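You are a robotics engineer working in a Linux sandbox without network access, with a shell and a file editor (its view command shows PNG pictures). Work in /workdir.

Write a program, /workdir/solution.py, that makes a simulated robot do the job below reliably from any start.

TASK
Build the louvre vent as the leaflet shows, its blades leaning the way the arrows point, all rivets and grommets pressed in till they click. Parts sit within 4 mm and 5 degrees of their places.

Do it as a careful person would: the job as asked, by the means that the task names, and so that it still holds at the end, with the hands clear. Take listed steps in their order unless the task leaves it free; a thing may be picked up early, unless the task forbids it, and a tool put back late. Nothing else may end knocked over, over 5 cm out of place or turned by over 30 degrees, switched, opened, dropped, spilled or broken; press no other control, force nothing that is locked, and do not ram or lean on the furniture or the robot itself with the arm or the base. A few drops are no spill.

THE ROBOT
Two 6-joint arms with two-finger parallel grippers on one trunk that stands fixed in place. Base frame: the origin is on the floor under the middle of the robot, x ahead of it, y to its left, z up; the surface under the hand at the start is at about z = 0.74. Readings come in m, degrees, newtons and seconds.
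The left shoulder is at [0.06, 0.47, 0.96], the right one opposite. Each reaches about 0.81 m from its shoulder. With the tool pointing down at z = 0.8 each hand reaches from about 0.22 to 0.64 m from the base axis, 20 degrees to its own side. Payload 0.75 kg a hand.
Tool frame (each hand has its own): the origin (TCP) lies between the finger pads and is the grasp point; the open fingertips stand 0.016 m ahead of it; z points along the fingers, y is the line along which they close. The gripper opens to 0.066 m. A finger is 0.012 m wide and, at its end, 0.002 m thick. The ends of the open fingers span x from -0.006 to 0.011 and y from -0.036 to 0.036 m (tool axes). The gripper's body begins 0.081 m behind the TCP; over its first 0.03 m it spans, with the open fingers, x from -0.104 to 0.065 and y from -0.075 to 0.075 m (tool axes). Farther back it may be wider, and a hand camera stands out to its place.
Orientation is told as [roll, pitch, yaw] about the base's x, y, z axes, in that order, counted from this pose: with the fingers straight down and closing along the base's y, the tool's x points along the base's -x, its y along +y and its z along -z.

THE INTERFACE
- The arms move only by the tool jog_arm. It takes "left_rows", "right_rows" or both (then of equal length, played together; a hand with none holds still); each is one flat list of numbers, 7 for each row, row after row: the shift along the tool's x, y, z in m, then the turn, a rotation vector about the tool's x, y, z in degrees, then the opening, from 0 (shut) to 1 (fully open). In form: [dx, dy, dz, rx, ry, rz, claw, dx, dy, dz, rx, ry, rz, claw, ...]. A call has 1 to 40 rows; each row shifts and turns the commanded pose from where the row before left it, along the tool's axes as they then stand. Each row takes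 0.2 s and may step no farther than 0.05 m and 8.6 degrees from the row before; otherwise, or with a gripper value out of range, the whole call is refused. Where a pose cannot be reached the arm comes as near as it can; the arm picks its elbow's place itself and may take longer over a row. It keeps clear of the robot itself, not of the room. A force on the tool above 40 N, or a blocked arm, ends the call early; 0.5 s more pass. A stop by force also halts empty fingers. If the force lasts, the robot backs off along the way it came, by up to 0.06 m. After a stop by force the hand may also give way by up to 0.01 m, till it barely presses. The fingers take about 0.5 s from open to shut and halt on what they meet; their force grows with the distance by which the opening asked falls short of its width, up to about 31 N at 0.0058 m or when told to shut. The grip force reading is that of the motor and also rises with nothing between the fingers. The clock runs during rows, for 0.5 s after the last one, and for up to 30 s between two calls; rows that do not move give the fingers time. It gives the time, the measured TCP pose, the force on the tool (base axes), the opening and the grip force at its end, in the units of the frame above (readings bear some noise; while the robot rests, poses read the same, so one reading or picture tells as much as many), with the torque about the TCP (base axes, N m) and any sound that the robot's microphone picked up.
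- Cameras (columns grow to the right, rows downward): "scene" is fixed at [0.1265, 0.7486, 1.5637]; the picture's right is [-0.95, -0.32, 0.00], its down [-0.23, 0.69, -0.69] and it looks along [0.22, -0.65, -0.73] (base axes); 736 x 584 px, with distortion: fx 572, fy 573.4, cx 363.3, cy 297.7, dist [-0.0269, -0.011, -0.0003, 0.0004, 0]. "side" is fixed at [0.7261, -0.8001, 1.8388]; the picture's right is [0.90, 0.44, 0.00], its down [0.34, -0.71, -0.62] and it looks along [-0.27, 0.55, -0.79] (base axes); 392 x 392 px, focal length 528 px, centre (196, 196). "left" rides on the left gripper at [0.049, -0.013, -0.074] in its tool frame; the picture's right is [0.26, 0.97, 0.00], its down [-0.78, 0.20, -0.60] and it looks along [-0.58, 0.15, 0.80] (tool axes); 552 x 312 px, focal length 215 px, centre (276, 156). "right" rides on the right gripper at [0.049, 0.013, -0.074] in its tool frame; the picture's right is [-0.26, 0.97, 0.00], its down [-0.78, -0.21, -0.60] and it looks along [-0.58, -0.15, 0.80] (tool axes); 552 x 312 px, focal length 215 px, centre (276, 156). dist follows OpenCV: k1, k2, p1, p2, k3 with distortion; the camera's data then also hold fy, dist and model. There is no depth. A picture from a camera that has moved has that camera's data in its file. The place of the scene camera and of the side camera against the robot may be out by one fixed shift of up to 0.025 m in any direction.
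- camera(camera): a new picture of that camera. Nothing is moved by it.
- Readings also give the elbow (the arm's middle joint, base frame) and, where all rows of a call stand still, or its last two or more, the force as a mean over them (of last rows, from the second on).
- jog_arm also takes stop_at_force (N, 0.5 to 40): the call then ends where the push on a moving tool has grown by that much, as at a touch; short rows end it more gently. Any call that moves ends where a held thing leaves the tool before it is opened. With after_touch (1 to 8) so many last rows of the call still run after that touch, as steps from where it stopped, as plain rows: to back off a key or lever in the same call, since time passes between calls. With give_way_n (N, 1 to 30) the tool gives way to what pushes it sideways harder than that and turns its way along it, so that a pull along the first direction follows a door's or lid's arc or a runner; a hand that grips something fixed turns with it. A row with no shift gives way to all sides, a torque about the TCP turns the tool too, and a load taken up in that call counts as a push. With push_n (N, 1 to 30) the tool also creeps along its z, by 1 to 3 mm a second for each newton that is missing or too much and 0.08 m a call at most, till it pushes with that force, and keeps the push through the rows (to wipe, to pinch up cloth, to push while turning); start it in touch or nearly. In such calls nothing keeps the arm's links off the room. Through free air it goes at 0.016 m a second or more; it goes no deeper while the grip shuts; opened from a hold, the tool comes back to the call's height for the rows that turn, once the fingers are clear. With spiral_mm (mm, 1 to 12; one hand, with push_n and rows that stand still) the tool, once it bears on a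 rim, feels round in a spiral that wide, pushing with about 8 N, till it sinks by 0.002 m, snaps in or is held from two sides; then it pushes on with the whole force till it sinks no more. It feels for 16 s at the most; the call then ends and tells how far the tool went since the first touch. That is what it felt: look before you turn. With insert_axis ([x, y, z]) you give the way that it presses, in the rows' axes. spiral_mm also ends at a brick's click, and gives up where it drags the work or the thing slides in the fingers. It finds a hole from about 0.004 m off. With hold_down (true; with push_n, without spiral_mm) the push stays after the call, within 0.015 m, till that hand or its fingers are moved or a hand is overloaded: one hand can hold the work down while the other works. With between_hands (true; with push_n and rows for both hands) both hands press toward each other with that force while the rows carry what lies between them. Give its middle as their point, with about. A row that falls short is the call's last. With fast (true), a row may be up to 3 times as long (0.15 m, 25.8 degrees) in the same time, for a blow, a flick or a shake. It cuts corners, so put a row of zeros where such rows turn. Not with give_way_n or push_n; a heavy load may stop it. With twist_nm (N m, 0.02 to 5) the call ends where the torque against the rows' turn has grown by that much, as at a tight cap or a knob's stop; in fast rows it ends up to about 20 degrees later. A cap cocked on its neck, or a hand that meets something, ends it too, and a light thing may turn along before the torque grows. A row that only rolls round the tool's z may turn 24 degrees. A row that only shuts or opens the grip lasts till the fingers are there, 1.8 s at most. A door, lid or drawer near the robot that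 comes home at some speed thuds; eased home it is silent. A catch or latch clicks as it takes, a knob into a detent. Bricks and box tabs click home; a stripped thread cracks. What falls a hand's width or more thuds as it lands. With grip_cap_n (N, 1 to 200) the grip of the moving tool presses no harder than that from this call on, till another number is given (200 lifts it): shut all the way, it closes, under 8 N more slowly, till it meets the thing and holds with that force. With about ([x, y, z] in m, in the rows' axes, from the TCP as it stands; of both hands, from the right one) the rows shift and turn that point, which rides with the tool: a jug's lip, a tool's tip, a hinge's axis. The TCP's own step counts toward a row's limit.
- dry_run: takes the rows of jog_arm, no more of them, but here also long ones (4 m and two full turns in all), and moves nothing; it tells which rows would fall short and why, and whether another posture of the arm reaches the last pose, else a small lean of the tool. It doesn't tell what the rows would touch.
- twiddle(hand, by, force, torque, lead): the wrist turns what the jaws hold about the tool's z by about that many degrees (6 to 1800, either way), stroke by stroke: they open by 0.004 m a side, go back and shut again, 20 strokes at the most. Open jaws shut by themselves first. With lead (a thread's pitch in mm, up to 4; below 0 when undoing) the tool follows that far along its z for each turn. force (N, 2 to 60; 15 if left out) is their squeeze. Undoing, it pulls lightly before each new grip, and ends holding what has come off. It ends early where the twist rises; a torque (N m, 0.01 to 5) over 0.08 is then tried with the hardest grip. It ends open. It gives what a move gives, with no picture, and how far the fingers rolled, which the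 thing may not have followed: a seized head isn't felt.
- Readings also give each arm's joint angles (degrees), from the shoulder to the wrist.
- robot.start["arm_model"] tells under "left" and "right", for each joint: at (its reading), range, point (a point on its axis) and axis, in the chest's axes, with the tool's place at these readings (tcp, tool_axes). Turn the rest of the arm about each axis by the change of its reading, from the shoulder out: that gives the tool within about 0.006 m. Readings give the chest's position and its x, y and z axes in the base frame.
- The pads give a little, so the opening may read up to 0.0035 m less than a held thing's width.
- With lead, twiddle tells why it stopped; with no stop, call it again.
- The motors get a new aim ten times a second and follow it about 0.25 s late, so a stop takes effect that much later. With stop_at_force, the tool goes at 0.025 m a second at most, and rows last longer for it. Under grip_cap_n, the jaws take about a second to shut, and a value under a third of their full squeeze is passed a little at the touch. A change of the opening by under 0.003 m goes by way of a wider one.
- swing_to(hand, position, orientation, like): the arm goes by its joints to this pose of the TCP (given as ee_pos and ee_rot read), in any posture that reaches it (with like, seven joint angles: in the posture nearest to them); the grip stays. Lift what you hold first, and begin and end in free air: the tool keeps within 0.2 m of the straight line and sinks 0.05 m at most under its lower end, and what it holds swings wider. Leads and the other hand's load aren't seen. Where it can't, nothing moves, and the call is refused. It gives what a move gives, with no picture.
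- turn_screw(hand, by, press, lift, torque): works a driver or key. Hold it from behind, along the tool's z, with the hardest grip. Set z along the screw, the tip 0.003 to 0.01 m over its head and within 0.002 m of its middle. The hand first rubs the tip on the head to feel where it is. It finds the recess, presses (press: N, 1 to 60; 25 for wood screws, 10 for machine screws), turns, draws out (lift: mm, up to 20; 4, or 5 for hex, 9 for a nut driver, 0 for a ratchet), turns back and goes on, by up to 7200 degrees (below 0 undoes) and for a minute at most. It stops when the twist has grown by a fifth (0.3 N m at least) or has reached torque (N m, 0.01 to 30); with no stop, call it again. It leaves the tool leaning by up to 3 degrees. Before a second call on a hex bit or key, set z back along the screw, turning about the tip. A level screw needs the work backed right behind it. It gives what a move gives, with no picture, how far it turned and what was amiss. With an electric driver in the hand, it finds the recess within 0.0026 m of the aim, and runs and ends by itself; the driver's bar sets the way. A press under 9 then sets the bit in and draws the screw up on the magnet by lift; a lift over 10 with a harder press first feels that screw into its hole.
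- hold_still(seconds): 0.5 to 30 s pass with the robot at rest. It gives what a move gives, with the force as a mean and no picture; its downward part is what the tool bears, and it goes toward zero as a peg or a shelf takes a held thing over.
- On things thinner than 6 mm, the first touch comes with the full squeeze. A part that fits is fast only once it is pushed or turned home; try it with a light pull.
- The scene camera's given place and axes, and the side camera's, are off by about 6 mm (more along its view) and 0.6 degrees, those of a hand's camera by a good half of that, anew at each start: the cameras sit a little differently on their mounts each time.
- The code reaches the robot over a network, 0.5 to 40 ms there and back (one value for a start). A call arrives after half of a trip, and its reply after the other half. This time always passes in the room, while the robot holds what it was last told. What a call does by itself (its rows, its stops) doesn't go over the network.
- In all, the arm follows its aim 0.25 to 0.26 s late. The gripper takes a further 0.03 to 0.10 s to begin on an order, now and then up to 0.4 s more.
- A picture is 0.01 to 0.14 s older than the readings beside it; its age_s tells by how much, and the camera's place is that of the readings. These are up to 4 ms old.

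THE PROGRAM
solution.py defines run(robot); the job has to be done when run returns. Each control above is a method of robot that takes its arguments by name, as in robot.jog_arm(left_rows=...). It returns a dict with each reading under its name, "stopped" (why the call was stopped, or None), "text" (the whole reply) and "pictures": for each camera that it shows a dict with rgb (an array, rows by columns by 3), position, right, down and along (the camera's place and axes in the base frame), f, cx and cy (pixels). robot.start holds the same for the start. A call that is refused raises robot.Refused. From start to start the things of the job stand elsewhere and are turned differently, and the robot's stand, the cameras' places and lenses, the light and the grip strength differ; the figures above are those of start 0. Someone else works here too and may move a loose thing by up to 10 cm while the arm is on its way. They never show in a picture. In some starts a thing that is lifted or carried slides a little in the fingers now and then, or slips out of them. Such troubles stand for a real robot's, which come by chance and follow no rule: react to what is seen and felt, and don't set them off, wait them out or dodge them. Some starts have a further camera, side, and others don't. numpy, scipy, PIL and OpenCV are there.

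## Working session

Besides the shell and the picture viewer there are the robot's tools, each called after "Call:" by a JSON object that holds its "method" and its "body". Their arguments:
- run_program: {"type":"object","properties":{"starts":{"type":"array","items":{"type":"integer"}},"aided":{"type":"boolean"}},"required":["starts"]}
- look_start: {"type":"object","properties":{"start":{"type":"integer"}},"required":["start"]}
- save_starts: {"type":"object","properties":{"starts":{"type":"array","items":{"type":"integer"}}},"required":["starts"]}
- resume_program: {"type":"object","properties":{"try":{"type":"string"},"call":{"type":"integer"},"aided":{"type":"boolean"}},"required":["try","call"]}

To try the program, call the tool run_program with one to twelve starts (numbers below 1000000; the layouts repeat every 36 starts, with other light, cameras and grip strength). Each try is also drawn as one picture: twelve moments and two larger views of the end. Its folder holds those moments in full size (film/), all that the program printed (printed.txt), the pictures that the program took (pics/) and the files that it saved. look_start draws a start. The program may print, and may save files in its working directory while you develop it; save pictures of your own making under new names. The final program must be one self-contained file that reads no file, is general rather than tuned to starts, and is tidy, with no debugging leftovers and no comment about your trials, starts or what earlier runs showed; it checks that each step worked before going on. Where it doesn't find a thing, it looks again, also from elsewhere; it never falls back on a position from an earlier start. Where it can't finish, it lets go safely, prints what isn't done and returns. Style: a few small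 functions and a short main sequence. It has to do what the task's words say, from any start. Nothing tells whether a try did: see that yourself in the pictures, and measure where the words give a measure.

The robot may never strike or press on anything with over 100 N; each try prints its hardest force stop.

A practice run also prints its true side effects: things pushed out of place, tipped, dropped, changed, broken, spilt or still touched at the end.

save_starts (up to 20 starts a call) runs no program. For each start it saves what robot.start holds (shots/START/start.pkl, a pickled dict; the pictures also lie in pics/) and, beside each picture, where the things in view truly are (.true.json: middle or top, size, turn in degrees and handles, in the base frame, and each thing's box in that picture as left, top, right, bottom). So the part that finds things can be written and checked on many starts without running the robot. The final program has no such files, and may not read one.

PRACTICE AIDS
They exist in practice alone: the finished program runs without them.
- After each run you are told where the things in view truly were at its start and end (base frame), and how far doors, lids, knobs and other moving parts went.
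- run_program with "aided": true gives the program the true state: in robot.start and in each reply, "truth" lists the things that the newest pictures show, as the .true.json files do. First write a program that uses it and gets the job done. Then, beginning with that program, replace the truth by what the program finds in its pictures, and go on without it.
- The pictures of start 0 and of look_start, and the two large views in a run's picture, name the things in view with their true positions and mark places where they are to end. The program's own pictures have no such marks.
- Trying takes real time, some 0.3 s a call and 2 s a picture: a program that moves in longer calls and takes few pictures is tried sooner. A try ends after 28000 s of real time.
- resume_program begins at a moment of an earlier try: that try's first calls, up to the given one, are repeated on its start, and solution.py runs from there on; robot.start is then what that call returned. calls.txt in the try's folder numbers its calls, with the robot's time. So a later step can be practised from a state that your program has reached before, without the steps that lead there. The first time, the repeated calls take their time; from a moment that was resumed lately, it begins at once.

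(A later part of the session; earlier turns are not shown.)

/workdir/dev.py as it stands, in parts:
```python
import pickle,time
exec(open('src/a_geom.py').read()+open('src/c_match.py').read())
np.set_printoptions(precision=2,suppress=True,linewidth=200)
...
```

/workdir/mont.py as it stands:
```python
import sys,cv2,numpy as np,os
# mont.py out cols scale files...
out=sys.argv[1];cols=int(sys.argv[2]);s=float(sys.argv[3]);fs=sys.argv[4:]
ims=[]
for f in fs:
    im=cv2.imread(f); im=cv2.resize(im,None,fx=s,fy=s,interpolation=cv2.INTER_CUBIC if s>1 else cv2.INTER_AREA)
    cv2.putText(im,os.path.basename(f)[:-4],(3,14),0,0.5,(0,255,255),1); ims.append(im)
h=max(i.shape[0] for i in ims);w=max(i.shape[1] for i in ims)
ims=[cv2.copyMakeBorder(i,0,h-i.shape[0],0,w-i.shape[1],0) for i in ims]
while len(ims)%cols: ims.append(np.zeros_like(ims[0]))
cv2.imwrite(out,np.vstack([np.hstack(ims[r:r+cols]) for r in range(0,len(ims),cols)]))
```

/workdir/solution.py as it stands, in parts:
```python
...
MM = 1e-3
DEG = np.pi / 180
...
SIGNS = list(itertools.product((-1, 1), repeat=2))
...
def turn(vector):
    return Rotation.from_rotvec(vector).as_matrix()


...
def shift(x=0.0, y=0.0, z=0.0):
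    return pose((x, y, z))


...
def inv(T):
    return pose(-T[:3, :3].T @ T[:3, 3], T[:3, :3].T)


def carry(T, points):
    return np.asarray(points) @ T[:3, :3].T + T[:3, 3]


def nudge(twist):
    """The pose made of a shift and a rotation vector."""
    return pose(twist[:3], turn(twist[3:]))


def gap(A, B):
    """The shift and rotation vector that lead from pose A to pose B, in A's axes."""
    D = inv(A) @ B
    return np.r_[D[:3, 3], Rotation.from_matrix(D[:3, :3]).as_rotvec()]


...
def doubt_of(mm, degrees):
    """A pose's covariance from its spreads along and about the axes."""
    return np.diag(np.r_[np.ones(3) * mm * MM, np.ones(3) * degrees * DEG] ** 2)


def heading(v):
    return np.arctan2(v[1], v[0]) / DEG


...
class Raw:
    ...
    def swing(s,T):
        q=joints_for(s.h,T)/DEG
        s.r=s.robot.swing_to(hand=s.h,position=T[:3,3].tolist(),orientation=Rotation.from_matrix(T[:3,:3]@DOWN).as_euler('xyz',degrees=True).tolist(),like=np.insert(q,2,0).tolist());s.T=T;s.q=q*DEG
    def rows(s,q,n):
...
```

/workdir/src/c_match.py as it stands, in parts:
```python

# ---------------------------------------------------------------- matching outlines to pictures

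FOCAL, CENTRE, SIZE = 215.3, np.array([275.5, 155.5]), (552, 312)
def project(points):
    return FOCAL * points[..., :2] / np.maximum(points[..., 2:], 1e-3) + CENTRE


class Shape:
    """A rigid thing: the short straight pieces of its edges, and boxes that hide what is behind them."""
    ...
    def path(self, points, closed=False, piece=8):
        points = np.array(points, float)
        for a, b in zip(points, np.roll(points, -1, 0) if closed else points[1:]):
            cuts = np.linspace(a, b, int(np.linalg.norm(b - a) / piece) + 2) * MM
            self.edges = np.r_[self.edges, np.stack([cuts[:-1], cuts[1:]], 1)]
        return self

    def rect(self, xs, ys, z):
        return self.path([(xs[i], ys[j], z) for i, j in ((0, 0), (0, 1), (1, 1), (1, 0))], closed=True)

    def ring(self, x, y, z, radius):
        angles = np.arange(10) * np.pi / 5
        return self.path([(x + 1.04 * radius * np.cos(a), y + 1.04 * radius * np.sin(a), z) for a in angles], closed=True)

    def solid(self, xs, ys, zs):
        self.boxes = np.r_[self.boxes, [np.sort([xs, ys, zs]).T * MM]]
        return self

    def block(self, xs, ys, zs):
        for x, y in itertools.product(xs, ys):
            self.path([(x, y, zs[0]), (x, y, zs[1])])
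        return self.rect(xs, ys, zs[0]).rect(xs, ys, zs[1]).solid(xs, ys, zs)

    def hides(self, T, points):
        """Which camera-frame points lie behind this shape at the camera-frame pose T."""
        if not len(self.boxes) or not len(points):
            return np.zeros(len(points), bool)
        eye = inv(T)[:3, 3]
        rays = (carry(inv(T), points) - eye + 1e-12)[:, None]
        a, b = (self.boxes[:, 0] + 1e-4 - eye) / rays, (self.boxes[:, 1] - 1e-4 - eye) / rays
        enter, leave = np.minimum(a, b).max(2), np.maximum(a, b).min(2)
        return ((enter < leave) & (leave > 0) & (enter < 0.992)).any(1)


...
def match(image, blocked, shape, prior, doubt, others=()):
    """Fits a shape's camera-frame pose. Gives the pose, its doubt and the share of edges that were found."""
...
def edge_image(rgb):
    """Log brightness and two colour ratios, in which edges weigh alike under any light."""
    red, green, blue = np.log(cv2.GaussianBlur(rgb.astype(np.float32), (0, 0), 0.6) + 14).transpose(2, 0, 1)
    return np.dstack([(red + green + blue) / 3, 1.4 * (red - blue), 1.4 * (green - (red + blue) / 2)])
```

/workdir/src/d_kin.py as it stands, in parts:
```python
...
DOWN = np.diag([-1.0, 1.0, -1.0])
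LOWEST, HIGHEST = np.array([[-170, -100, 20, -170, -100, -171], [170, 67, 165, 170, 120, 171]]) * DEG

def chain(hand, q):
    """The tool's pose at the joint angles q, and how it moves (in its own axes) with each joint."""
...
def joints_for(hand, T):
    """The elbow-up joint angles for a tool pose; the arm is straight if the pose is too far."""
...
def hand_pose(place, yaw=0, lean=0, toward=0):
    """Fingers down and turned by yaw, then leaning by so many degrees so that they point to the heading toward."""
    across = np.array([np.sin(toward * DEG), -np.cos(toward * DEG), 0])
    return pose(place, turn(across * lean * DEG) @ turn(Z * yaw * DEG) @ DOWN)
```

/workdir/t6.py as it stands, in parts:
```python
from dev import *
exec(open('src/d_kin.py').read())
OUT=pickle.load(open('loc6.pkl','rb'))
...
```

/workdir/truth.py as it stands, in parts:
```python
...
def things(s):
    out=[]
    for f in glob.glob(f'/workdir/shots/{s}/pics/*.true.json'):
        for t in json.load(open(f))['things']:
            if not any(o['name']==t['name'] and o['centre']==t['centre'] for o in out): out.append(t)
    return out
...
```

View /workdir/tmp/a.png

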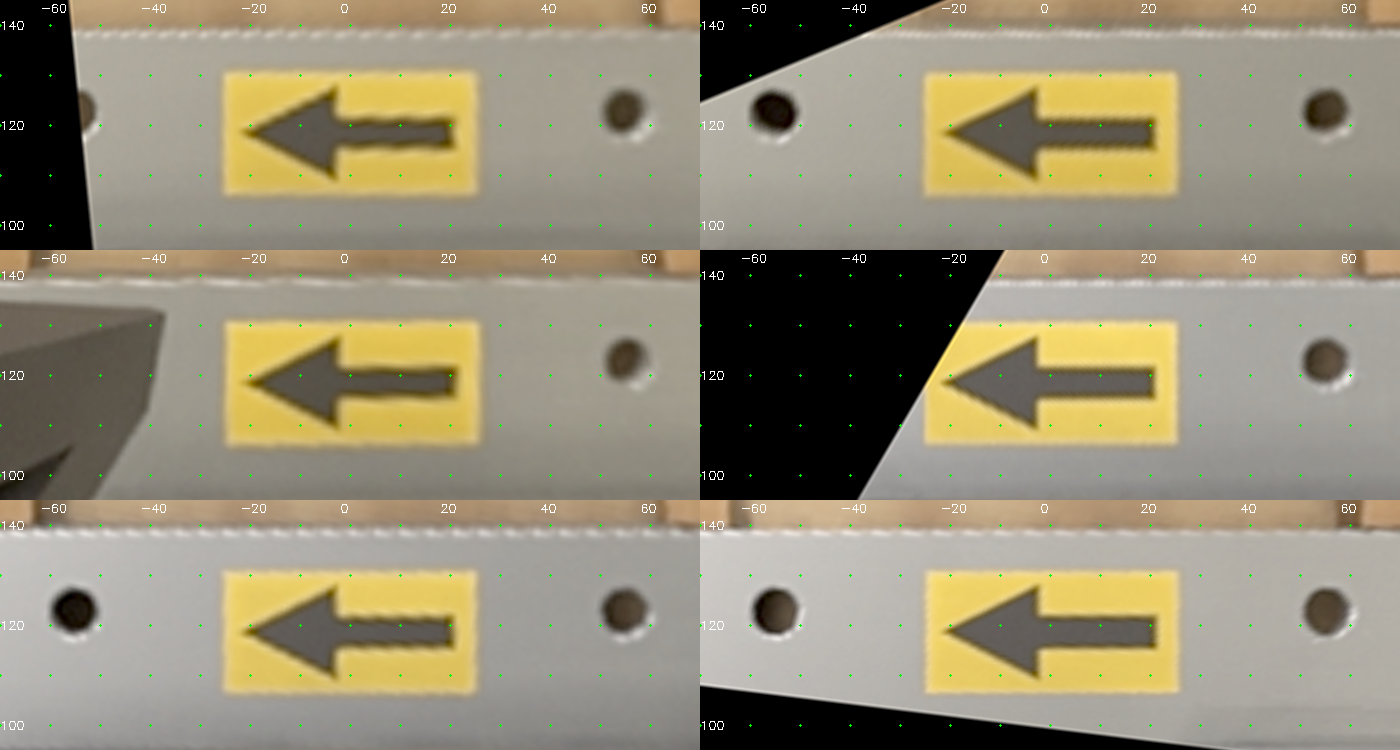

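```bash
cd /workdir && python3 - <<'E'
s=open('src/c_match.py').read()
s=s.replace('''    def hides(self, T, points):''','''    def distance(self, points):
        """How far the nearest of these points lies from the shape's boxes."""
        outside = np.maximum(self.boxes[:, 0] - points[:, None], points[:, None] - self.boxes[:, 1])
        return (np.linalg.norm(np.maximum(outside, 0), axis=2) + np.minimum(outside.max(2), 0)).min()

    def hides(self, T, points):''')
s+='''

def sweep(image, blocked, shape, poses):
    """Scores many camera-frame poses by how well the shape's edges run along those of the picture."""
    slope = cv2.Sobel(image, -1, 1, 0) + 1j * cv2.Sobel(image, -1, 0, 1)
    field = np.where(blocked, 0, (slope ** 2).sum(2) / ((np.abs(slope) ** 2).sum(2) + 0.3 ** 2))
    field = np.pad(cv2.GaussianBlur(field.real, (0, 0), 2) + 1j * cv2.GaussianBlur(field.imag, (0, 0), 2), 1)
    edges, scores = shape.edges[::len(shape.edges) // 150 + 1].astype(np.float32), []
    for batch in np.array_split(poses.astype(np.float32), len(poses) // 2000 + 1):
        ends = project((edges.reshape(-1, 3) @ batch[:, :3, :3].transpose(0, 2, 1) + batch[:, None, :3, 3]).reshape(len(batch), -1, 2, 3))
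        column, row = np.clip(ends.mean(2) + 1.5, 0, np.add(SIZE, 1)).astype(int).transpose(2, 0, 1)
        along = (ends[:, :, 1] - ends[:, :, 0]) @ [1, -1j] + 1e-9
        scores.append(-(field[row, column] * (along / np.abs(along)) ** 2).real.mean(1))
    return np.concatenate(scores)
'''
open('src/c_match.py','w').write(s)
s=open('src/d_kin.py').read()
s=s.replace('LOWEST, HIGHEST = np.array([[-170, -100, 20, -170, -100, -171], [170, 67, 165, 170, 120, 171]]) * DEG','''LOWEST, HIGHEST = np.array([[-100, -70, 22, -110, 14, -170], [100, 66, 160, 110, 120, 170]]) * DEG
FRICTION = np.array([0.14, 1.1, 0.42, 0.12, 0.25, 0.28]) * DEG
SAG_PER_LEVER = np.array([0, 2.6, 1.4, 8, 2, 0]) * DEG
MOUNTS = {"left": nudge(np.r_[np.array([48.63, -12.87, -73.52]) * MM, np.array([-31.18, -23.98, 72.41]) * DEG]),
          "right": nudge(np.r_[np.array([48.58, 12.83, -74.2]) * MM, np.array([-25.67, -33.38, 100.76]) * DEG])}
FULL_OPENING = 66.2 * MM''')
s+='''

def sag(hand, q):
    """How far the arm's weight draws each joint from its command."""
    T, jacobian = chain(hand, q)
    return -SAG_PER_LEVER * (jacobian.T @ np.r_[T[2, :3], np.cross([-0.01, 0, -0.11], T[2, :3])])


def finger_corners(opening, side):
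    """One finger's cross sections, from the tip to its root."""
    sections = ((15, -1.2, 8.6, 0, 2), (0, -6.5, 11.5, 1.5, 10), (-20, -14, 16, 3.6, 20.5),
                (-42, -21.7, 20.5, 5.8, 32), (-52, -24, 30, 7, 38), (-62, -25, 30, 7, 38))
    return np.array([[(x * MM, side * (opening / 2 + y * MM), z * MM) for x in section[:2] for y in section[2:]] for z, *section in sections])


def hand_points(opening):
    """Points on the fingers, the gripper's body and its cameras."""
    body = [(x, y, z) for xs, ys, zs in (((-20, 20), range(-75, 76, 25), (-65, -85)), ((45, 65), (-25, 0, 25), (-64, -85)),
                                         ((-104, -80, -55), (-25, 0, 25), (-85, -125))) for x in xs for y in ys for z in zs]
    fingers = np.array([finger_corners(opening, side) for side in (-1, 1)])
    return np.r_[fingers.reshape(-1, 3), (fingers[:, 1:] + fingers[:, :-1]).reshape(-1, 3) / 2, np.array(body) * MM]


def finger_outline(opening):
    """The edges of both fingers, as the hand's camera sees them when they are open."""
    outline = Shape()
    for side in (-1, 1):
        for line in (((-17.4, 4.5, -30), (-1.2, 0, 15), (8.6, 0, 15)), ((8.6, 1.9, 15), (15.8, 16.9, -20)),
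                     ((-7.7, 4.5, -30), (2, 2.1, -2.1), (8, 4.5, -30))):
            outline.path([(x, side * (opening / MM / 2 + y), z) for x, y, z in line], piece=4)
    return outline


def finger_mask(mount, opening):
    mask = np.zeros(SIZE[::-1], np.uint8)
    for side in (-1, 1):
        pixels = project(carry(inv(mount), finger_corners(opening, side)))
        for pair in zip(pixels, pixels[1:]):
            cv2.fillConvexPoly(mask, cv2.convexHull(np.concatenate(pair).round().astype(np.int32)), 1)
    return cv2.dilate(mask, np.ones((5, 5), np.uint8)) > 0
'''
open('src/d_kin.py','w').write(s)
E
cat > src/e_shapes.py <<'E'


# ---------------------------------------------------------------- the kit's shapes (mm; x away from the robot, z up from each foot)

TABLE = -12 * MM
GROMMET_HOLES = [shift(x * 55 * MM, y * 122.3 * MM, 8 * MM) for x, y in SIGNS]
RIVET_HOLES = [shift(x * 94 * MM, y * 62.2 * MM, 63 * MM) for x, y in SIGNS]
SLOT_LEAN = 36


def board_shape():
    board = Shape().rect((-245.2, 123.3), (-399, 398), 0).solid((-245.2, 123.3), (-399, 398), (-12, 0))
    board.block((-225.2, -130), (166.5, 381), (0, 13.5))
    for k in range(4):
        board.ring(-150, 189.5 + 55 * k, 13.5, 3.1)
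    for s in (-1, 1):
        board.block((-230, -135), (s * 47.6, s * 61.8), (0, 14)).block((-235, -50), (-285 + s * 62.7, -285 + s * 76.9), (0, 14))
    for s, t in SIGNS:
        board.path([(s * x, t * y, 5.8) for x, y in ((64, 140.1), (64, 151.8), (98.1, 151.8), (98.1, 114.6), (86.5, 114.6))])
    return board


def housing_shape(arrows=-1):
    housing = Shape().rect((-103.5, 103.5), (-95.5, 95.5), 60).rect((-82, 82), (-92.6, 92.6), 60).rect((-69, 69), (-78.5, 78.5), 4)
    for s in (-1, 1):
        housing.solid((s * 82, s * 85.3), (-95.5, 95.5), (0, 60)).solid((-85, 85), (s * 92.6, s * 95.5), (0, 60))
        housing.solid((s * 82, s * 103.5), (-95.5, 95.5), (57, 60)).solid((-85.5, 85.5), (s * 92.6, s * 139), (0, 8))
        housing.solid((s * 69, s * 82), (-92.6, 92.6), (0, 4)).solid((-82, 82), (s * 78.5, s * 92.6), (0, 4))
        housing.rect((-85.5, 85.5), (s * 95.5, s * 139), 8).rect((-25.2, 25.2), (s * 106.2, s * 130.8), 8)
        arrow = ((21.5, 0), (2, 9.3), (2, 3.2), (-21.3, 3.2), (-21.3, -3.2), (2, -3.2), (2, -9.3))
        housing.path([(arrows * x, s * 118.5 + y, 8) for x, y in arrow], closed=True)
        housing.path([(s * 85.3, -95.5, 0), (s * 85.3, 95.5, 0)])
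    for s, t in SIGNS:
        housing.ring(s * 55, t * 122.3, 8, 4.3).ring(s * 94, t * 62.2, 60, 3).path([(s * 85.3, t * 95.5, 8), (s * 85.3, t * 95.5, 57)])
    return housing


def comb_shape():
    """Lengthwise along y, with the tops of its slots leaning to -y."""
    outline, slope = [(-77.5, 0), (-80.5, 3), (-80.5, 46)], np.tan(SLOT_LEAN * DEG)
    for y in -71.8 + 24 * np.arange(6):
        outline += [(y, 46), (y + 28 * slope, 18), (y + 28 * slope + 4.1, 18), (y + 6, 43.4), (y + 6, 46)]
    outline += [(80.5, 46), (80.5, 3), (77.5, 0)]
    comb = Shape().solid((-5.3, 5.3), (-80.5, 80.5), (0, 46))
    for x in (-5.3, 5.3):
        comb.path([(x, y, z) for y, z in outline], closed=True)
    for y in [y for y, z in outline if z == 46]:
        comb.path([(-5.3, y, 46), (5.3, y, 46)])
    return comb


def blade_shape():
    """Lengthwise along y, standing on the edge that has the ears."""
    blade = Shape().solid((-1.3, 1.3), (-90, 90), (0, 30)).solid((-1.3, 1.3), (-72, 72), (0, 46))
    for x in (-1.3, 1.3):
        blade.path([(x, y, z) for y, z in ((-90, 0), (-90, 30), (-72, 30), (-72, 46), (72, 46), (72, 30), (90, 30), (90, 0))], closed=True)
    return blade


def screen_shape():
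    screen = Shape().rect((-76.5, 76.5), (-90.2, 90.2), 3).solid((-76.5, 76.5), (-90.2, 90.2), (0, 3))
    for s in (-1, 1):
        screen.rect((-66, 66), (s * 6.6, s * 79.5), 3)
    return screen.block((-19.5, 19.5), (-5, 5), (3, 17.5))


def frame_shape():
    frame = Shape().rect((-105.7, 105.7), (-98.2, 98.2), 12).rect((-78, 78), (-74, 74), 12).block((80, 84), (-40, 40), (12, 36))
    for s in (-1, 1):
        frame.solid((s * 78, s * 105.7), (-98.2, 98.2), (9, 12)).solid((-105.7, 105.7), (s * 74, s * 98.2), (9, 12))
        frame.solid((-105.7, 105.7), (s * 96, s * 98.2), (0, 12))
    for s, t in SIGNS:
        frame.ring(s * 94, t * 62.2, 12, 3.2)
    return frame


class Pin(Shape):
    """A round head on a stem; its origin lies under the head. Its outline depends on where it is seen from."""

    def __init__(self, radius, height, stem_radius, stem):
        super().__init__()
        self.radius, self.height, self.stem_radius, self.stem = radius, height, stem_radius, stem
        for r, zs in ((radius, (0, height)), (stem_radius, (-stem, 0))):
            self.solid((-0.8 * r, 0.8 * r), (-0.8 * r, 0.8 * r), zs)

    def seen_from(self, eye):
        outline, facing = Shape(), np.arctan2(eye[1], eye[0])
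        outline.boxes = self.boxes
        for r, zs in ((self.radius, (0, self.height)), (self.stem_radius, (-self.stem, 0))):
            half = np.arccos(min(r * MM / np.hypot(*eye[:2]), 1))
            for z, outward in zip(zs, (-1, 1)):
                angles = facing + (np.linspace(-np.pi, np.pi, 15) if outward * (eye[2] - z * MM) > 0 else np.linspace(-half, half, 7))
                outline.path(np.c_[1.02 * r * np.cos(angles), 1.02 * r * np.sin(angles), z + 0 * angles])
            for angle in (facing - half, facing + half):
                outline.path([(r * np.cos(angle), r * np.sin(angle), z) for z in zs], piece=5)
        return outline


GROMMET, RIVET = Pin(9, 8, 4, 8), Pin(7.5, 11, 3, 11)
E
python3 - <<'E'
s=open('/workdir/src/c_match.py').read()
s=s.replace('''    def distance(self, points):''','''    def seen_from(self, eye):
        return self

    def distance(self, points):''')
open('/workdir/src/c_match.py','w').write(s)
E
cat > src/f_belief.py <<'E'


# ---------------------------------------------------------------- what is known, and how surely

class Belief:
    """A Kalman filter over unknowns of six numbers each: poses, and the errors of joint readings."""

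    def __init__(self):
        self.guesses, self.doubt = [], np.zeros((0, 0))

    def linearise(self, function):
        T, slopes = function(), np.zeros((6, len(self.doubt)))
        for guess in self.guesses:
            value = guess.value
            guess.bump(np.arange(1, 7) * 1e-4)
            matters = np.abs(function() - T).max() > 1e-9
            for k in range(6 * matters):
                guess.value = value
                guess.bump(np.eye(6)[k] * 1e-5)
                slopes[:, guess.slot.start + k] = gap(T, function()) / 1e-5
            guess.value = value
        return T, slopes

    def update(self, slopes, before, change, after):
        """Takes in that a pose with these slopes moved by change, and its doubt from before to after."""
        gain = self.doubt @ slopes.T @ np.linalg.inv(before)
        self.doubt = self.doubt - gain @ (before - after) @ gain.T
        self.doubt = (self.doubt + self.doubt.T) / 2
        for guess in self.guesses:
            guess.bump(gain[guess.slot] @ change)


class Guess:
    def __init__(self, belief, value, doubt):
        self.belief, self.slot = belief, slice(len(belief.doubt), len(belief.doubt) + 6)
        belief.guesses.append(self)
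        belief.doubt = np.pad(belief.doubt, (0, 6))
        self.reset(value, doubt)

    def reset(self, value, doubt):
        self.value = value
        self.fade(0, doubt)

    def fade(self, keep, doubt):
        self.belief.doubt[self.slot] *= keep
        self.belief.doubt[:, self.slot] *= keep
        self.belief.doubt[self.slot, self.slot] += doubt

    def bump(self, change):
        self.value = self.value + change if self.value.ndim == 1 else self.value @ nudge(change)


class Thing:
    """A part of the kit. Its place is told in the frame of what carries it: another thing, a hand or the room."""

    def __init__(self, cell, name, shape, carrier, place, doubt):
        self.name, self.shape, self.carrier, self.place = name, shape, carrier, Guess(cell.belief, place, doubt)
        cell.things.append(self)

    def pose(self):
        return self.carrier.pose() @ self.place.value if self.carrier else self.place.value

    def hand_over(self, carrier, doubt, place=None):
        self.place.reset(inv(carrier.pose()) @ self.pose() if place is None else place, doubt)
        self.carrier = carrier


class View:
    """One picture from a hand's camera."""

    def __init__(self, arm):
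        picture = arm.cell.robot.camera(camera=arm.hand)["pictures"][arm.hand]
        axes = Rotation.from_matrix(np.array([picture[key] for key in ("right", "down", "along")]).T).as_matrix()
        arm.note(pose(picture["position"], axes) @ inv(MOUNTS[arm.hand]))
        self.arm, self.cell, self.rgb, self.image = arm, arm.cell, picture["rgb"], edge_image(picture["rgb"])
        self.blocked = finger_mask(arm.mount.value, arm.opening)

    def place_of(self, thing):
        return inv(self.arm.eye()) @ thing.pose()

    def fit(self, shape, function, others=(), least=0.45):
        """Matches a shape that is expected at the camera-frame pose function(), and learns from it if it is there."""
        belief = self.cell.belief
        prior, slopes = belief.linearise(function)
        before = slopes @ belief.doubt @ slopes.T + doubt_of(0.2, 0.1)
        T, after, quality = match(self.image, self.blocked, shape.seen_from(inv(prior)[:3, 3]), prior, before, others)
        if quality > least:
            belief.update(slopes, before, gap(prior, T), after)
        return quality

    def sees(self, thing, least=0.45):
        others = [(other.shape, self.place_of(other)) for other in self.cell.things if other is not thing]
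        return self.fit(thing.shape, lambda: self.place_of(thing), others, least) > least

    def finds(self, thing, places, doubt):
        """Tries the likeliest of many places on the thing's carrier."""
        base, tried = self.place_of(thing) @ inv(thing.place.value), []
        order = np.argsort(-sweep(self.image, self.blocked, thing.shape, base @ places))
        while len(order) and len(tried) < 6:
            T, _, quality = match(self.image, self.blocked, thing.shape, base @ places[order[0]], doubt + doubt_of(3, 1.5))
            tried.append((quality, order[0]))
            order = order[np.abs(places[order] - places[order[0]])[:, :3].reshape(-1, 12) @ np.tile([0.05, 0.05, 0.05, 1], 3) > 0.02]
        quality, best = max(tried)
        if quality > 0.55:
            thing.place.reset(places[best], doubt)
        return quality > 0.55 and self.sees(thing)


def flat_places(middle, reach, yaws, step=0.005):
    """A grid of poses round the pose middle, shifted and turned in the level plane."""
    shifts = [shift(x, y) for x in np.arange(-reach[0], reach[0] + 1e-6, step) for y in np.arange(-reach[1], reach[1] + 1e-6, step)]
    turned = [pose(middle[:3, 3], turn(Z * yaw * DEG) @ middle[:3, :3]) for yaw in yaws]
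    return (np.array(shifts)[:, None] @ np.array(turned)).reshape(-1, 4, 4)
E
cat > src/g_arm.py <<'E'


# ---------------------------------------------------------------- moving an arm

class Trouble(Exception):
    """A step did not go as it should."""


class Arm:
    def __init__(self, cell, hand):
        self.cell, self.hand, self.claw, self.q, self.aim, self.heard = cell, hand, 1.0, None, None, ""
        self.offsets = Guess(cell.belief, np.zeros(6), np.diag((np.array([1.2, 0.6, 0.8, 3, 1.5, 1.8]) * DEG) ** 2))
        self.flex = Guess(cell.belief, np.zeros(6), doubt_of(0.8, 0.2))
        self.mount = Guess(cell.belief, MOUNTS[hand], doubt_of(3, 0.35))
        self.read(cell.robot.start)

    def read(self, reply):
        axes = Rotation.from_euler("xyz", reply[self.hand + "_ee_rot"], degrees=True).as_matrix() @ DOWN
        self.note(pose(reply[self.hand + "_ee_pos"], axes))
        self.opening, self.squeeze = reply[self.hand + "_opening"], reply[self.hand + "_finger_force"]
        self.force = np.array(reply[self.hand + "_wrist_force"])

    def note(self, T):
        """Takes a reading of the tool's pose. What was learnt of the arm's flex fades as its posture changes."""
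        q = joints_for(self.hand, T)
        keep = 1 if self.q is None else np.exp(-np.abs(q - self.q) @ [2, 2, 1.5, 1, 1, 0.7])
        self.q, self.flex.value = q, self.flex.value * keep
        self.flex.fade(keep, (1 - keep ** 2) * doubt_of(0.8, 0.2))

    def pose(self, q=None):
        """Where the tool truly is when the joints read q."""
        return chain(self.hand, (self.q if q is None else q) + self.offsets.value)[0] @ nudge(self.flex.value)

    def eye(self):
        return self.pose() @ self.mount.value

    def joints(self, T):
        return joints_for(self.hand, T @ inv(nudge(self.flex.value))) - self.offsets.value

    def margin(self, T):
        """Degrees that the joints have to spare at this pose."""
        q = self.joints(T)
        return np.minimum(q - LOWEST, HIGHEST - q).min() / DEG

    def command(self, q):
        return chain(self.hand, q - sag(self.hand, q))[0]

    def swing(self, q):
        """Goes to these joint readings through free air, and so makes the commanded pose known."""
        T = self.command(q)
        self.cell.take(self.cell.robot.swing_to(hand=self.hand, position=T[:3, 3].tolist(), like=np.insert(q / DEG, 2, 0).tolist(),
                                                orientation=Rotation.from_matrix(T[:3, :3] @ DOWN).as_euler("xyz", degrees=True).tolist()))
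        self.aim = T

    def send(self, aims, **options):
        """Plays commanded poses, one a row."""
        rows = []
        for T in aims:
            step = gap(self.aim, T)
            for left in range(int(max(np.linalg.norm(step[:3]) / 0.048, np.linalg.norm(step[3:]) / DEG / 8.4)) + 1, 0, -1):
                step = gap(self.aim, T) / left
                rows.append([*step[:3], *step[3:] / DEG, self.claw])
                self.aim = self.aim @ nudge(step)
        for first in range(0, len(rows), 40):
            reply = self.cell.take(self.cell.robot.jog_arm(**{self.hand + "_rows": np.ravel(rows[first:first + 40]).tolist()}, **options))
            if reply["stopped"] or "short by" in reply["text"]:
                self.aim = chain(self.hand, self.q)[0]
                return False
        return True

    def follow(self, path):
        """Runs through joint readings, leading each joint by its friction, and ends with no strain on them."""
        steps = np.diff([self.q, *path], axis=0)
        aims = [self.command(q + FRICTION * np.clip(step / (0.05 * DEG), -1, 1)) for q, step in zip(path, steps)]
        return self.send(aims + [aims[-1], aims[-1], self.command(path[-1])])

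    def line(self, T, speed=0.1):
        start = self.pose()
        way = gap(start, T)
        count = int(max(np.linalg.norm(way[:3]), np.linalg.norm(way[3:]) / 4) / (0.2 * speed)) + 1
        return [self.joints(start @ nudge(way * share)) for share in np.arange(1, count + 1) / count]

    def glide(self, T, speed=0.1):
        return self.follow(self.line(T, speed))

    def error(self, T):
        way = gap(self.pose(), T)
        return np.linalg.norm(way[:3]) + 0.05 * np.linalg.norm(way[3:])

    def settle(self, T, within=0.8 * MM, tries=6):
        for _ in range(tries):
            if self.error(T) < within:
                break
            self.glide(T, 0.05)
        return self.error(T) < 2 * within

    def grip(self, width, **options):
        self.claw = float(np.clip(width / FULL_OPENING, 0, 1))
        self.send([self.aim] * 3, **options)

    def look(self, *things):
        """Takes a picture, finds the camera's place by the housing and the board, and tells whether these things are where they are thought to be."""
        self.view = View(self)
        for landmark in sorted((self.cell.housing, self.cell.board), key=lambda thing: np.linalg.norm(self.view.place_of(thing)[:3, 3])):
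            self.view.sees(landmark)
        return all([self.view.sees(thing) for thing in things])
E
cat > src/h_cell.py <<'E'


# ---------------------------------------------------------------- the work place

class Cell:
    def __init__(self, robot):
        self.robot, self.belief, self.things, self.clicks = robot, Belief(), [], 0
        self.left, self.right = self.arms = Arm(self, "left"), Arm(self, "right")
        self.board = Thing(self, "board", board_shape(), None, shift(0.57, -0.02, 0.752), doubt_of([100, 100, 4], [0.1, 0.1, 5]))
        self.housing = Thing(self, "housing", housing_shape(), self.board, np.eye(4), doubt_of([0.6, 0.6, 0.1], [0.02, 0.02, 0.3]))

        def part(name, shape, x, y, z, mm, degrees):
            return Thing(self, name, shape, self.board, pose(np.array([x, y, z]) * MM), doubt_of(mm, degrees))

        self.grommets = [part("grommet", GROMMET, -205, 189.5 + 55 * k, 16, [0.8, 0.8, 0.5], 0.5) for k in range(4)]
        self.screen = part("screen", screen_shape(), 42, -285.5, 0, [3, 3, 0.2], [0.1, 0.1, 1])
        self.combs = [part("comb", comb_shape(), x, -0.5, 0, [0.6, 2, 0.2], [0.1, 0.7, 0.3]) for x in (-155, -210)]
        self.blades = [part("blade", blade_shape(), -65 - 31 * k, -285.5, 0, [0.6, 2, 0.2], [0.1, 1.5, 0.3]) for k in range(6)]

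    def take(self, reply):
        for arm in self.arms:
            arm.read(reply)
        self.clicks += "click" in reply["text"]
        return reply


def find_housing(cell):
    """Looks with each hand till it has found the housing, and learns the places of the hands' cameras from the fingers."""
    for arm, side in zip(cell.arms, (1, -1)):
        arm.swing(joints_for(arm.hand, hand_pose((0.36, side * 0.17, 1.02), 0, 25)))
    for arm in cell.arms:
        view = View(arm)
        view.blocked[:] = False
        view.fit(finger_outline(arm.opening), lambda: inv(arm.mount.value))
    whole = Shape()
    whole.edges, whole.boxes = cell.housing.shape.edges, cell.housing.shape.boxes
    board, cell.board.shape = cell.board.shape, whole
    for arm in cell.arms:
        view = View(arm)
        others, cell.things = cell.things, []
        found = view.finds(cell.board, flat_places(cell.board.pose(), (0.14, 0.2), range(-12, 13, 4), 0.006), doubt_of([10, 10, 3], [0.1, 0.1, 3]))
        cell.things = others
        if found:
            break
    cell.board.shape = board
    for arm in cell.arms:
        arm.look()
E
cat > debug.py <<'E'


# ================================================================ development hooks
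import pickle, time, traceback
np.set_printoptions(precision=1, suppress=True, linewidth=220)
LOG, TXT, FITS, NP = [], [], [], [0]
def say(*a):
    TXT.append(' '.join(str(x) for x in a))
def show6(e): return np.r_[e[:3] * 1e3, e[3:] / DEG].round(1)
class Spy:
    def __init__(s, robot): s.r = robot; s.start = robot.start; s.Refused = robot.Refused; s.n = 0; s.truth = robot.start.get('truth'); s.t = 0
    def __getattr__(s, name):
        def call(**k):
            s.n += 1
            try: r = getattr(s.r, name)(**k)
            except s.r.Refused as e: say('REFUSED', s.n, name, e); LOG.append((name, k, str(e))); raise
            LOG.append((name, k, {a: (b if a != 'pictures' else {c: {u: v for u, v in p.items() if u != 'rgb'} for c, p in b.items()}) for a, b in r.items()}))
            s.t = r.get('t', s.t)
            if name == 'camera': NP[0] += 1; s.truth = r.get('truth')
            else:
                extra = [l for l in r['text'].split('\n') if not l.startswith(('t:', 'left_', 'right_', 'chest', 'left joints', 'right joints'))]
                if extra or r['stopped']: say(f'  ! call {s.n} t{s.t}', r['stopped'], ' | '.join(extra)[:300])
            return r
        return call
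_fit = View.fit
def fit(self, shape, function, others=(), least=0.45):
    a = function(); q = _fit(self, shape, function, others, least); b = function()
    name = next((t.name for t in self.cell.things if t.shape is shape), '-')
    FITS.append((NP[0], self.arm.hand, name, q, a, b, self.arm.opening, self.arm.mount.value, shape.seen_from(inv(b)[:3, 3]).edges if name in ('-', 'rivet', 'grommet') else None))
    if q > 0: say(f'    pic {NP[0]} {self.arm.hand[0]} {name} q{q:.2f}', show6(gap(a, b)))
    return q
View.fit = fit
def truth_of(cell, thing, centre):
    p = carry(thing.pose(), np.array(centre) * MM)
    T = [t for t in cell.robot.truth or [] if thing.name in t['name']]
    if T:
        t = min(T, key=lambda t: np.linalg.norm(t['centre'] - p)); say('  truth', thing.name, (t['centre'] - p) * 1e3, t['yaw'], t['tilt'])
def guarded(main):
    def run(robot):
        t0 = time.process_time(); spy = Spy(robot)
        try: main(spy)
        except Exception: say(traceback.format_exc()); print(traceback.format_exc()[-600:])
        open('log.txt', 'w').write('\n'.join(TXT) + '\n')
        pickle.dump(({k: v for k, v in robot.start.items() if k != 'pictures'}, LOG, FITS), open('log.pkl', 'wb'))
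        print('calls', spy.n, 'pics', NP[0], 'sim', spy.t, 'cpu', round(time.process_time() - t0))
    return run
E
cat > build.py <<'E'
import glob,sys
core=''.join(open(f).read() for f in sorted(glob.glob('/workdir/src/*.py')))
if __name__=='__main__':
    s=core
    if len(sys.argv)>1: s+=open('/workdir/debug.py').read()+(open(sys.argv[1]).read() if sys.argv[1]!='dev' else '')+'\nrun = guarded(run)\n'
    compile(s,'solution.py','exec');open('/workdir/solution.py','w').write(s);print(len(s.split('\n')),'lines')
E
cat > body.py <<'E'
def run(robot):
    cell=Cell(robot);find_housing(cell);say('board',cell.board.pose()[:3,3]*1e3)
    L,R=cell.arms;B=cell.board.pose;rng=np.random.default_rng(0)
    def at(x,y,z,yaw=0,lean=0,toward=0): return B()@hand_pose(np.array([x,y,z])*MM,yaw,lean,toward)
    for a,s in((L,1),(R,-1)):
        for p in((-60,s*150,140,-s*90,10,-s*45),(-130,s*190,130,s*30,10,0),(-40,s*150,110,-s*45,25,-s*45)):
            a.glide(at(*p),.2);a.look();say(a.hand,'err',show6(gap(a.pose(),at(*p))),a.offsets.value/DEG)
        T0=at(*p)
        for k in range(6):
            T=T0@nudge(np.r_[rng.normal(0,2e-3,3),0,0,0]);es=[]
            for i in range(4):
                q0=a.q;g=a.joints(T);a.glide(T,.05);es.append(round(a.error(T)*1e3,1));say('   ',((g-q0)/DEG*100).round().astype(int),((a.q-g)/DEG*100).round().astype(int))
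            say('settle',es)
        q=a.q;cell.take(robot.hold_still(seconds=5));say('creep',(a.q-q)/DEG*100)
        a.glide(at(-130,s*250,160,0,10,0),.2)
    # drag
    a=max(cell.arms,key=lambda a:a.margin(B()@hand_pose((-.07,0,.05),0,15,0)))
    s=1 if a is L else -1
    a.glide(at(-68,0,130,0,15,0),.15);a.grip(0.008);a.look();a.settle(at(-68,0,90,0,15,0),2*MM);a.look();a.settle(at(-68,0,55,0,15,0),2*MM)
    T=a.pose();p0=T[:3,3].copy();lead=np.zeros(6)
    for k in range(1,30):
        goal=shift(-min(k*.008,.075))@T;g=a.joints(goal)
        lead=np.clip(lead+.6*(g-a.q),-12*DEG,12*DEG)
        ok=a.send([a.command(g+lead)]*2);say('drag',k,(a.pose()[:3,3]-p0)*1e3,'lead',lead/DEG,'F',a.force)
        if not ok or (a.pose()[0,3]-p0[0])<-.072 or np.linalg.norm(a.force)>36:break
    a.glide(shift(.01)@a.pose());a.glide(shift(z=.09)@a.pose());a.grip(1)
    cell.board.place.reset(shift(-.03)@B(),doubt_of([25,6,1],[.1,.1,3]));a.look();a.look();say('board',B()[:3,3]*1e3,heading(B()[:3,0]),show6(gap(np.eye(4),cell.housing.place.value)))
E
python3 build.py body.py
```

```text
760 lines
```

Call:
{"method": "run_program", "body": {"starts": [7], "aided": true}}

```text
start 7: the program ran to its end; ended at 148 s after 94 calls; force stops 0; side effects: none; picture: runs/007_start7/film.png
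truly, at the start (base frame, m): insect screen middle [0.567, -0.315, 0.761], turned -90.0 degrees; slotted blade comb middle [0.37, -0.03, 0.775], turned 0.0 degrees; slotted blade comb middle [0.315, -0.03, 0.775], turned 0.0 degrees; louvre blade middle [0.305, -0.315, 0.775], turned -90.0 degrees; louvre blade middle [0.336, -0.315, 0.775], turned -90.0 degrees; louvre blade middle [0.367, -0.315, 0.775], turned -90.0 degrees; louvre blade middle [0.398, -0.315, 0.775], turned -90.0 degrees; louvre blade middle [0.429, -0.315, 0.775], turned -90.0 degrees; louvre blade middle [0.46, -0.315, 0.775], turned -90.0 degrees; face frame middle [0.55, 0.239, 0.77], turned 6.0 degrees; push rivet middle [0.412, 0.287, 0.763], turned 17.0 degrees; rubber grommet middle [0.32, 0.325, 0.768], turned -90.0 degrees; push rivet middle [0.289, 0.281, 0.763], turned 165.0 degrees; rubber grommet middle [0.32, 0.27, 0.768], turned -90.0 degrees; push rivet middle [0.32, 0.383, 0.751], turned -113.0 degrees; rubber grommet middle [0.32, 0.215, 0.768], turned -90.0 degrees
truly, at the end (base frame, m): insect screen middle [0.567, -0.315, 0.761], turned -90.0 degrees; slotted blade comb middle [0.37, -0.03, 0.775], turned 0.0 degrees; slotted blade comb middle [0.315, -0.03, 0.775], turned 0.0 degrees; louvre blade middle [0.305, -0.315, 0.775], turned -90.0 degrees; louvre blade middle [0.336, -0.315, 0.775], turned -90.0 degrees; louvre blade middle [0.367, -0.315, 0.775], turned -90.0 degrees; louvre blade middle [0.398, -0.315, 0.775], turned -90.0 degrees; louvre blade middle [0.429, -0.315, 0.775], turned -90.0 degrees; louvre blade middle [0.46, -0.315, 0.775], turned -90.0 degrees; face frame middle [0.55, 0.239, 0.77], turned 6.0 degrees; push rivet middle [0.412, 0.287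, 0.763], turned 17.0 degrees; rubber grommet middle [0.32, 0.325, 0.768], turned -90.0 degrees; push rivet middle [0.289, 0.281, 0.763], turned 165.0 degrees; rubber grommet middle [0.32, 0.27, 0.768], turned -90.0 degrees; push rivet middle [0.32, 0.383, 0.751], turned -113.0 degrees; rubber grommet middle [0.32, 0.215, 0.768], turned -90.0 degrees
calls 94 pics 15 sim 147.5 cpu 8
```

```bash
cd /workdir && cat runs/007_start7/log.txt | cut -c1-170
```

```text
    pic 1 l - q0.76 [ 0.2 -2.6 -3.9  0.1 -0.1  0.2]
    pic 2 r - q0.76 [ 6.3 -3.1 -1.6  0.2  0.  -0.2]
    pic 3 l - q0.71 [-2.7  1.6  2.7  1.7 -1.3  1.7]
    pic 4 l housing q0.71 [ 0.   0.2  0.2  0.1  0.  -0. ]
    pic 4 l board q0.63 [ 0.3 -0.3 -0.3 -0.  -0.1  0.1]
    pic 5 r board q0.57 [ 1.2 11.7 -5.6 -0.8 -0.6  2.3]
    pic 5 r housing q0.57 [-1.1  1.8  3.3  0.3  0.3  0.5]
board [523.3 -32.8 752.5]
    pic 6 l housing q0.73 [ 3.7  1.2  0.9 -0.1 -0.5  0.3]
    pic 6 l board q0.64 [ 0.1 -0.1  0.1 -0.3 -0.  -0. ]
left err [ 2.7  2.8  1.6 -0.1 -0.4 -0.3] [-0.6 -0.1  0.3  1.7  0.2  1.6]
    pic 7 l board q0.65 [ 0.3  1.   0.5 -0.  -0.1  0. ]
    pic 7 l housing q0.73 [-0.2 -0.4  0.9 -0.1 -0.  -0. ]
left err [ 0.6  2.5 -2.2  0.1  0.3  0.1] [-0.6 -0.   0.1  1.8  0.4  1.5]
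    pic 8 l board q0.46 [ 0.2  0.  -0.4 -0.1  0.1  0.1]
    pic 8 l housing q0.71 [ 0.1 -0.2  0.3  0.   0.1 -0.1]
left err [ 1.6 -0.5 -0.1  0.2  0.3 -0.2] [-0.6 -0.1  0.1  1.8  0.3  1.5]
    [ 2 10 11 21 14  6] [  4  19 -11  -1  21  -9]
    [ -4 -19  11   1 -21   9] [  3  19 -16  25   0 -29]
    [ -3 -19  16 -25   0  29] [  3  17 -18  -2  42   8]
    [ -3 -17  18   1 -43  -8] [ -4  13 -11  38   2 -55]
settle [np.float64(1.9), np.float64(1.5), np.float64(1.7), np.float64(1.0)]
    [ 14 -22  17 -45   1  70] [ -5  21 -19  11   8 -26]
    [  5 -21  19 -12  -8  26] [ -6  17  -5   7 -12 -32]
    [  6 -17   5  -7  12  32] [ -1  19   3 -46   4  23]
    [  1 -19  -2  46  -4 -23] [ -1  -3   2   5 -28 -15]
settle [np.float64(1.3), np.float64(1.5), np.float64(2.8), np.float64(1.4)]
    [-39 -51  75  26   9 -47] [ -8  16   7  15 -12 -31]
    [  8 -16  -7 -16  12  32] [ -7  13   3   5 -27 -22]
    [  8 -13  -3  -5  27  22] [ -7   9   7  25 -34 -37]
    [  7  -9  -6 -25  34  37] [ -7   7 -13   4 -36 -28]
settle [np.float64(1.9), np.float64(1.5), np.float64(1.2), np.float64(2.4)]
    [  53   68 -137  -44  108  105] [ -2  25 -18   9  15 -22]
    [  2 -25  19 -10 -16  23] [  4  22  -1  16 -28 -21]
    [ -4 -22   1 -16  28  21] [ -4  18  -7  11  -9 -15]
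    [  4 -18   8 -11   9  15] [ -1  14  20 -17 -55  10]
settle [np.float64(1.7), np.float64(2.0), np.float64(1.3), np.float64(2.1)]
    [ -7 -28 -66  17 115 -15] [ -9  28  -7  31 -38 -45]
    [  9 -28   7 -31  38  45] [-11  23  10  14 -11 -26]
    [ 11 -23 -10 -14  11  26] [ -3  22 -16 -20  -6  10]
    [  3 -22  17  20   6 -10] [ 14  18  -2 -33 -38  45]
settle [np.float64(2.3), np.float64(3.0), np.float64(1.6), np.float64(1.8)]
    [ -9 -27  84  36 -35 -47] [  6  24   0 -34 -55  50]
    [ -6 -24   0  34  55 -50] [  5  22  -3 -26 -19  42]
    [ -5 -22   3  26  19 -41] [  7  22   1 -42  -5  45]
    [ -7 -22  -1  42   5 -45] [  2  14  -5 -13   1   9]
settle [np.float64(2.4), np.float64(1.9), np.float64(2.5), np.float64(1.2)]
creep [-2.5 -1.2 -4.4  1.5  5.7 -3.3]
    pic 9 r board q0.66 [ 6.4 -1.2  5.7  1.  -0.8 -0.8]
    pic 9 r housing q0.73 [-0.1 -0.2  0.4  0.  -0.  -0.2]
right err [ 2.6 -2.7 -2.7  0.7 -0.9  1. ] [ 0.2 -0.2 -0.3 -0.4  1.4  1.8]
    pic 10 r board q0.72 [ 2.7 -1.1  1.7  0.  -0.4 -0.1]
    pic 10 r housing q0.70 [-0.4  0.3  1.   0.1 -0.1 -0. ]
right err [-1.4 -0.7 -0.1 -0.3 -0.1  0.1] [ 0.2 -0.2 -0.3 -0.4  1.4  1.6]
    pic 11 r board q0.60 [ 0.1  0.3 -0.1  0.   0.1 -0. ]
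    pic 11 r housing q0.68 [-0.1  0.9  0.5  0.1  0.  -0.1]
right err [-0.7 -0.5  0.5  0.2 -0.1  0.1] [ 0.1 -0.1 -0.4 -0.4  1.4  1.5]
    [ 31  -8  22 -58 -31  89] [ 10   9  10 -12 -29  26]
    [-10  -9 -10  12  29 -27] [  4  -5  14 -27 -11  26]
    [ -5   5 -14  27  11 -26] [ 6 -6 16 -2 -8 -3]
    [ -6   6 -16   1   8   3] [ 2 -1  2 19  6 -5]
settle [np.float64(1.3), np.float64(0.7), np.float64(0.9), np.float64(0.8)]
    [-51   9  22  25 -31 -79] [ 6 -9  4 -5 -5 -8]
    [-6  9 -3  5  5  7] [ -8  -2   3  14  14 -19]
    [  8   2  -3 -14 -14  19] [ -5  -3  -3  31  -7 -30]
    [  5   3   3 -31   7  30] [  1  -2  -2 -30  10  27]
settle [np.float64(0.9), np.float64(0.8), np.float64(1.0), np.float64(0.7)]
    [ 19 -29   0   7  19  13] [-10   4   0  14 -31 -29]
    [ 10  -4   0 -14  31  29] [-10   3  -2  49  11 -40]
    [ 10  -3   2 -49 -11  40] [ -9   2  -4  56 -17 -72]
    [  9  -2   4 -56  17  72] [ -2  -4   7   9 -21 -26]
settle [np.float64(1.5), np.float64(0.4), np.float64(1.3), np.float64(0.7)]
    [  -1   73 -120  -19   65   36] [  0  13 -22  26   6 -11]
    [  0 -13  22 -26  -6  10] [ -6   8 -13  52 -25 -38]
    [  6  -8  13 -52  25  38] [-1 10 11 -9 10 15]
    [  1 -10 -11   9 -10 -15] [  0   4 -30  23   2 -33]
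settle [np.float64(1.3), np.float64(2.1), np.float64(2.3), np.float64(2.6)]
    [  6 -16  34 -30   6  44] [-10   3  -3  41 -13 -50]
    [ 10  -4   3 -41  13  50] [-14   0  11  55 -32 -66]
    [ 14   0 -11 -55  32  66] [-13  -2  -4  53   7 -62]
    [ 13   2   4 -53  -7  62] [  1  -5  24  32 -32  -7]
settle [np.float64(0.9), np.float64(0.9), np.float64(0.7), np.float64(0.9)]
    [  3 -11  56 -19 -30  -5] [ -8  13 -13  57 -19 -70]
    [  8 -13  14 -57  19  70] [ -6   8   1  29 -23  -1]
    [  6  -8  -1 -29  23   1] [  1  -4   2  27 -13 -19]
    [ -1   4  -2 -27  13  19] [  2  -2  -3  36   2 -25]
settle [np.float64(1.7), np.float64(1.0), np.float64(1.0), np.float64(1.2)]
creep [-3.9 -4.1 -3.2  7.8 -1.5 -9.4]
    pic 12 r board q0.64 [-0.5 -0.6  0.4 -0.1  0.1 -0. ]
    pic 12 r housing q0.74 [ 0.8 -0.5  0.3  0.1 -0.1 -0.2]
    pic 13 r board q0.62 [-0.2 -0.2  0.  -0.   0.   0. ]
    pic 13 r housing q0.75 [ 0.2 -0.1  0.4  0.  -0.  -0. ]
drag 1 [-0.4 -4.1  0.7] lead [ 0.4 -0.7  1.4 -0.1 -0.6  0.6] F [15.7 12.2  0.9]
drag 2 [-12.9  -5.3   0.7] lead [ 1.2 -1.3  2.5  0.3 -0.6  1.2] F [13.   8.6  0.6]
drag 3 [-25.7  -4.8   1.8] lead [ 1.7 -1.5  2.9  0.8 -0.6  1.4] F [16.2  9.8  2.3]
drag 4 [-48.    1.5   0. ] lead [ 2.2 -1.4  2.8  1.  -0.5  1.5] F [7.1 5.4 2.5]
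drag 5 [-55.6   1.6  -4.9] lead [ 1.8 -1.1  2.3  0.8 -0.5  1.1] F [6.  6.8 1.4]
drag 6 [-60.8   1.   -4.3] lead [ 1.4 -1.3  2.2  0.4 -0.8  1.1] F [5.1 5.6 1.5]
drag 7 [-67.8   2.2  -2.7] lead [ 1.2 -1.4  2.   0.1 -0.6  1.2] F [ 3.7  5.5 -1.1]
drag 8 [-74.7  -1.3  -5.6] lead [ 1.  -1.6  2.   0.  -0.6  1. ] F [ 4.9  8.2 -1.6]
    pic 14 r board q0.44 [0. 0. 0. 0. 0. 0.]
    pic 14 r housing q0.58 [57.1 -3.1  1.5 -0.3  0.2 -0.7]
    pic 15 r board q0.47 [ 0.2  0.2 -0.4  0.1 -0.1 -0.1]
    pic 15 r housing q0.58 [-0.  -0.1  0.  -0.   0.1 -0. ]
board [549.7 -33.6 755.1] -1.1669924474502562 [0.6 0.1 0.2 0.  0.  0.1]
```

```bash
cd /workdir && ls runs/007_start7/film runs/007_start7/pics | tr '\n' ' '; cd runs/007_start7; python3 ../../mont.py ../../tmp/a.png 2 1.3 $(ls pics/*right.png | tail -3) $(ls film/* | tail -3)
```

```text
runs/007_start7/film: 00_0s.png 01_12s.png 02_25s.png 03_41s.png 04_52s.png 05_69s.png 06_81s.png 07_92s.png 08_103s.png 09_125s.png 10_140s.png 11_148s.png  runs/007_start7/pics: 000_left.json 000_left.png 000_right.json 000_right.png 000_scene.json 000_scene.png 000_side.json 000_side.png 003_left.json 003_left.png 004_right.json 004_right.png 005_left.json 005_left.png 006_left.json 006_left.png 008_right.json 008_right.png 011_left.json 011_left.png 014_left.json 014_left.png 016_left.json 016_left.png 052_right.json 052_right.png 055_right.json 055_right.png 057_right.json 057_right.png 094_right.json 094_right.png 096_right.json 096_right.png 116_right.json 116_right.png 117_right.json 117_right.png 
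```

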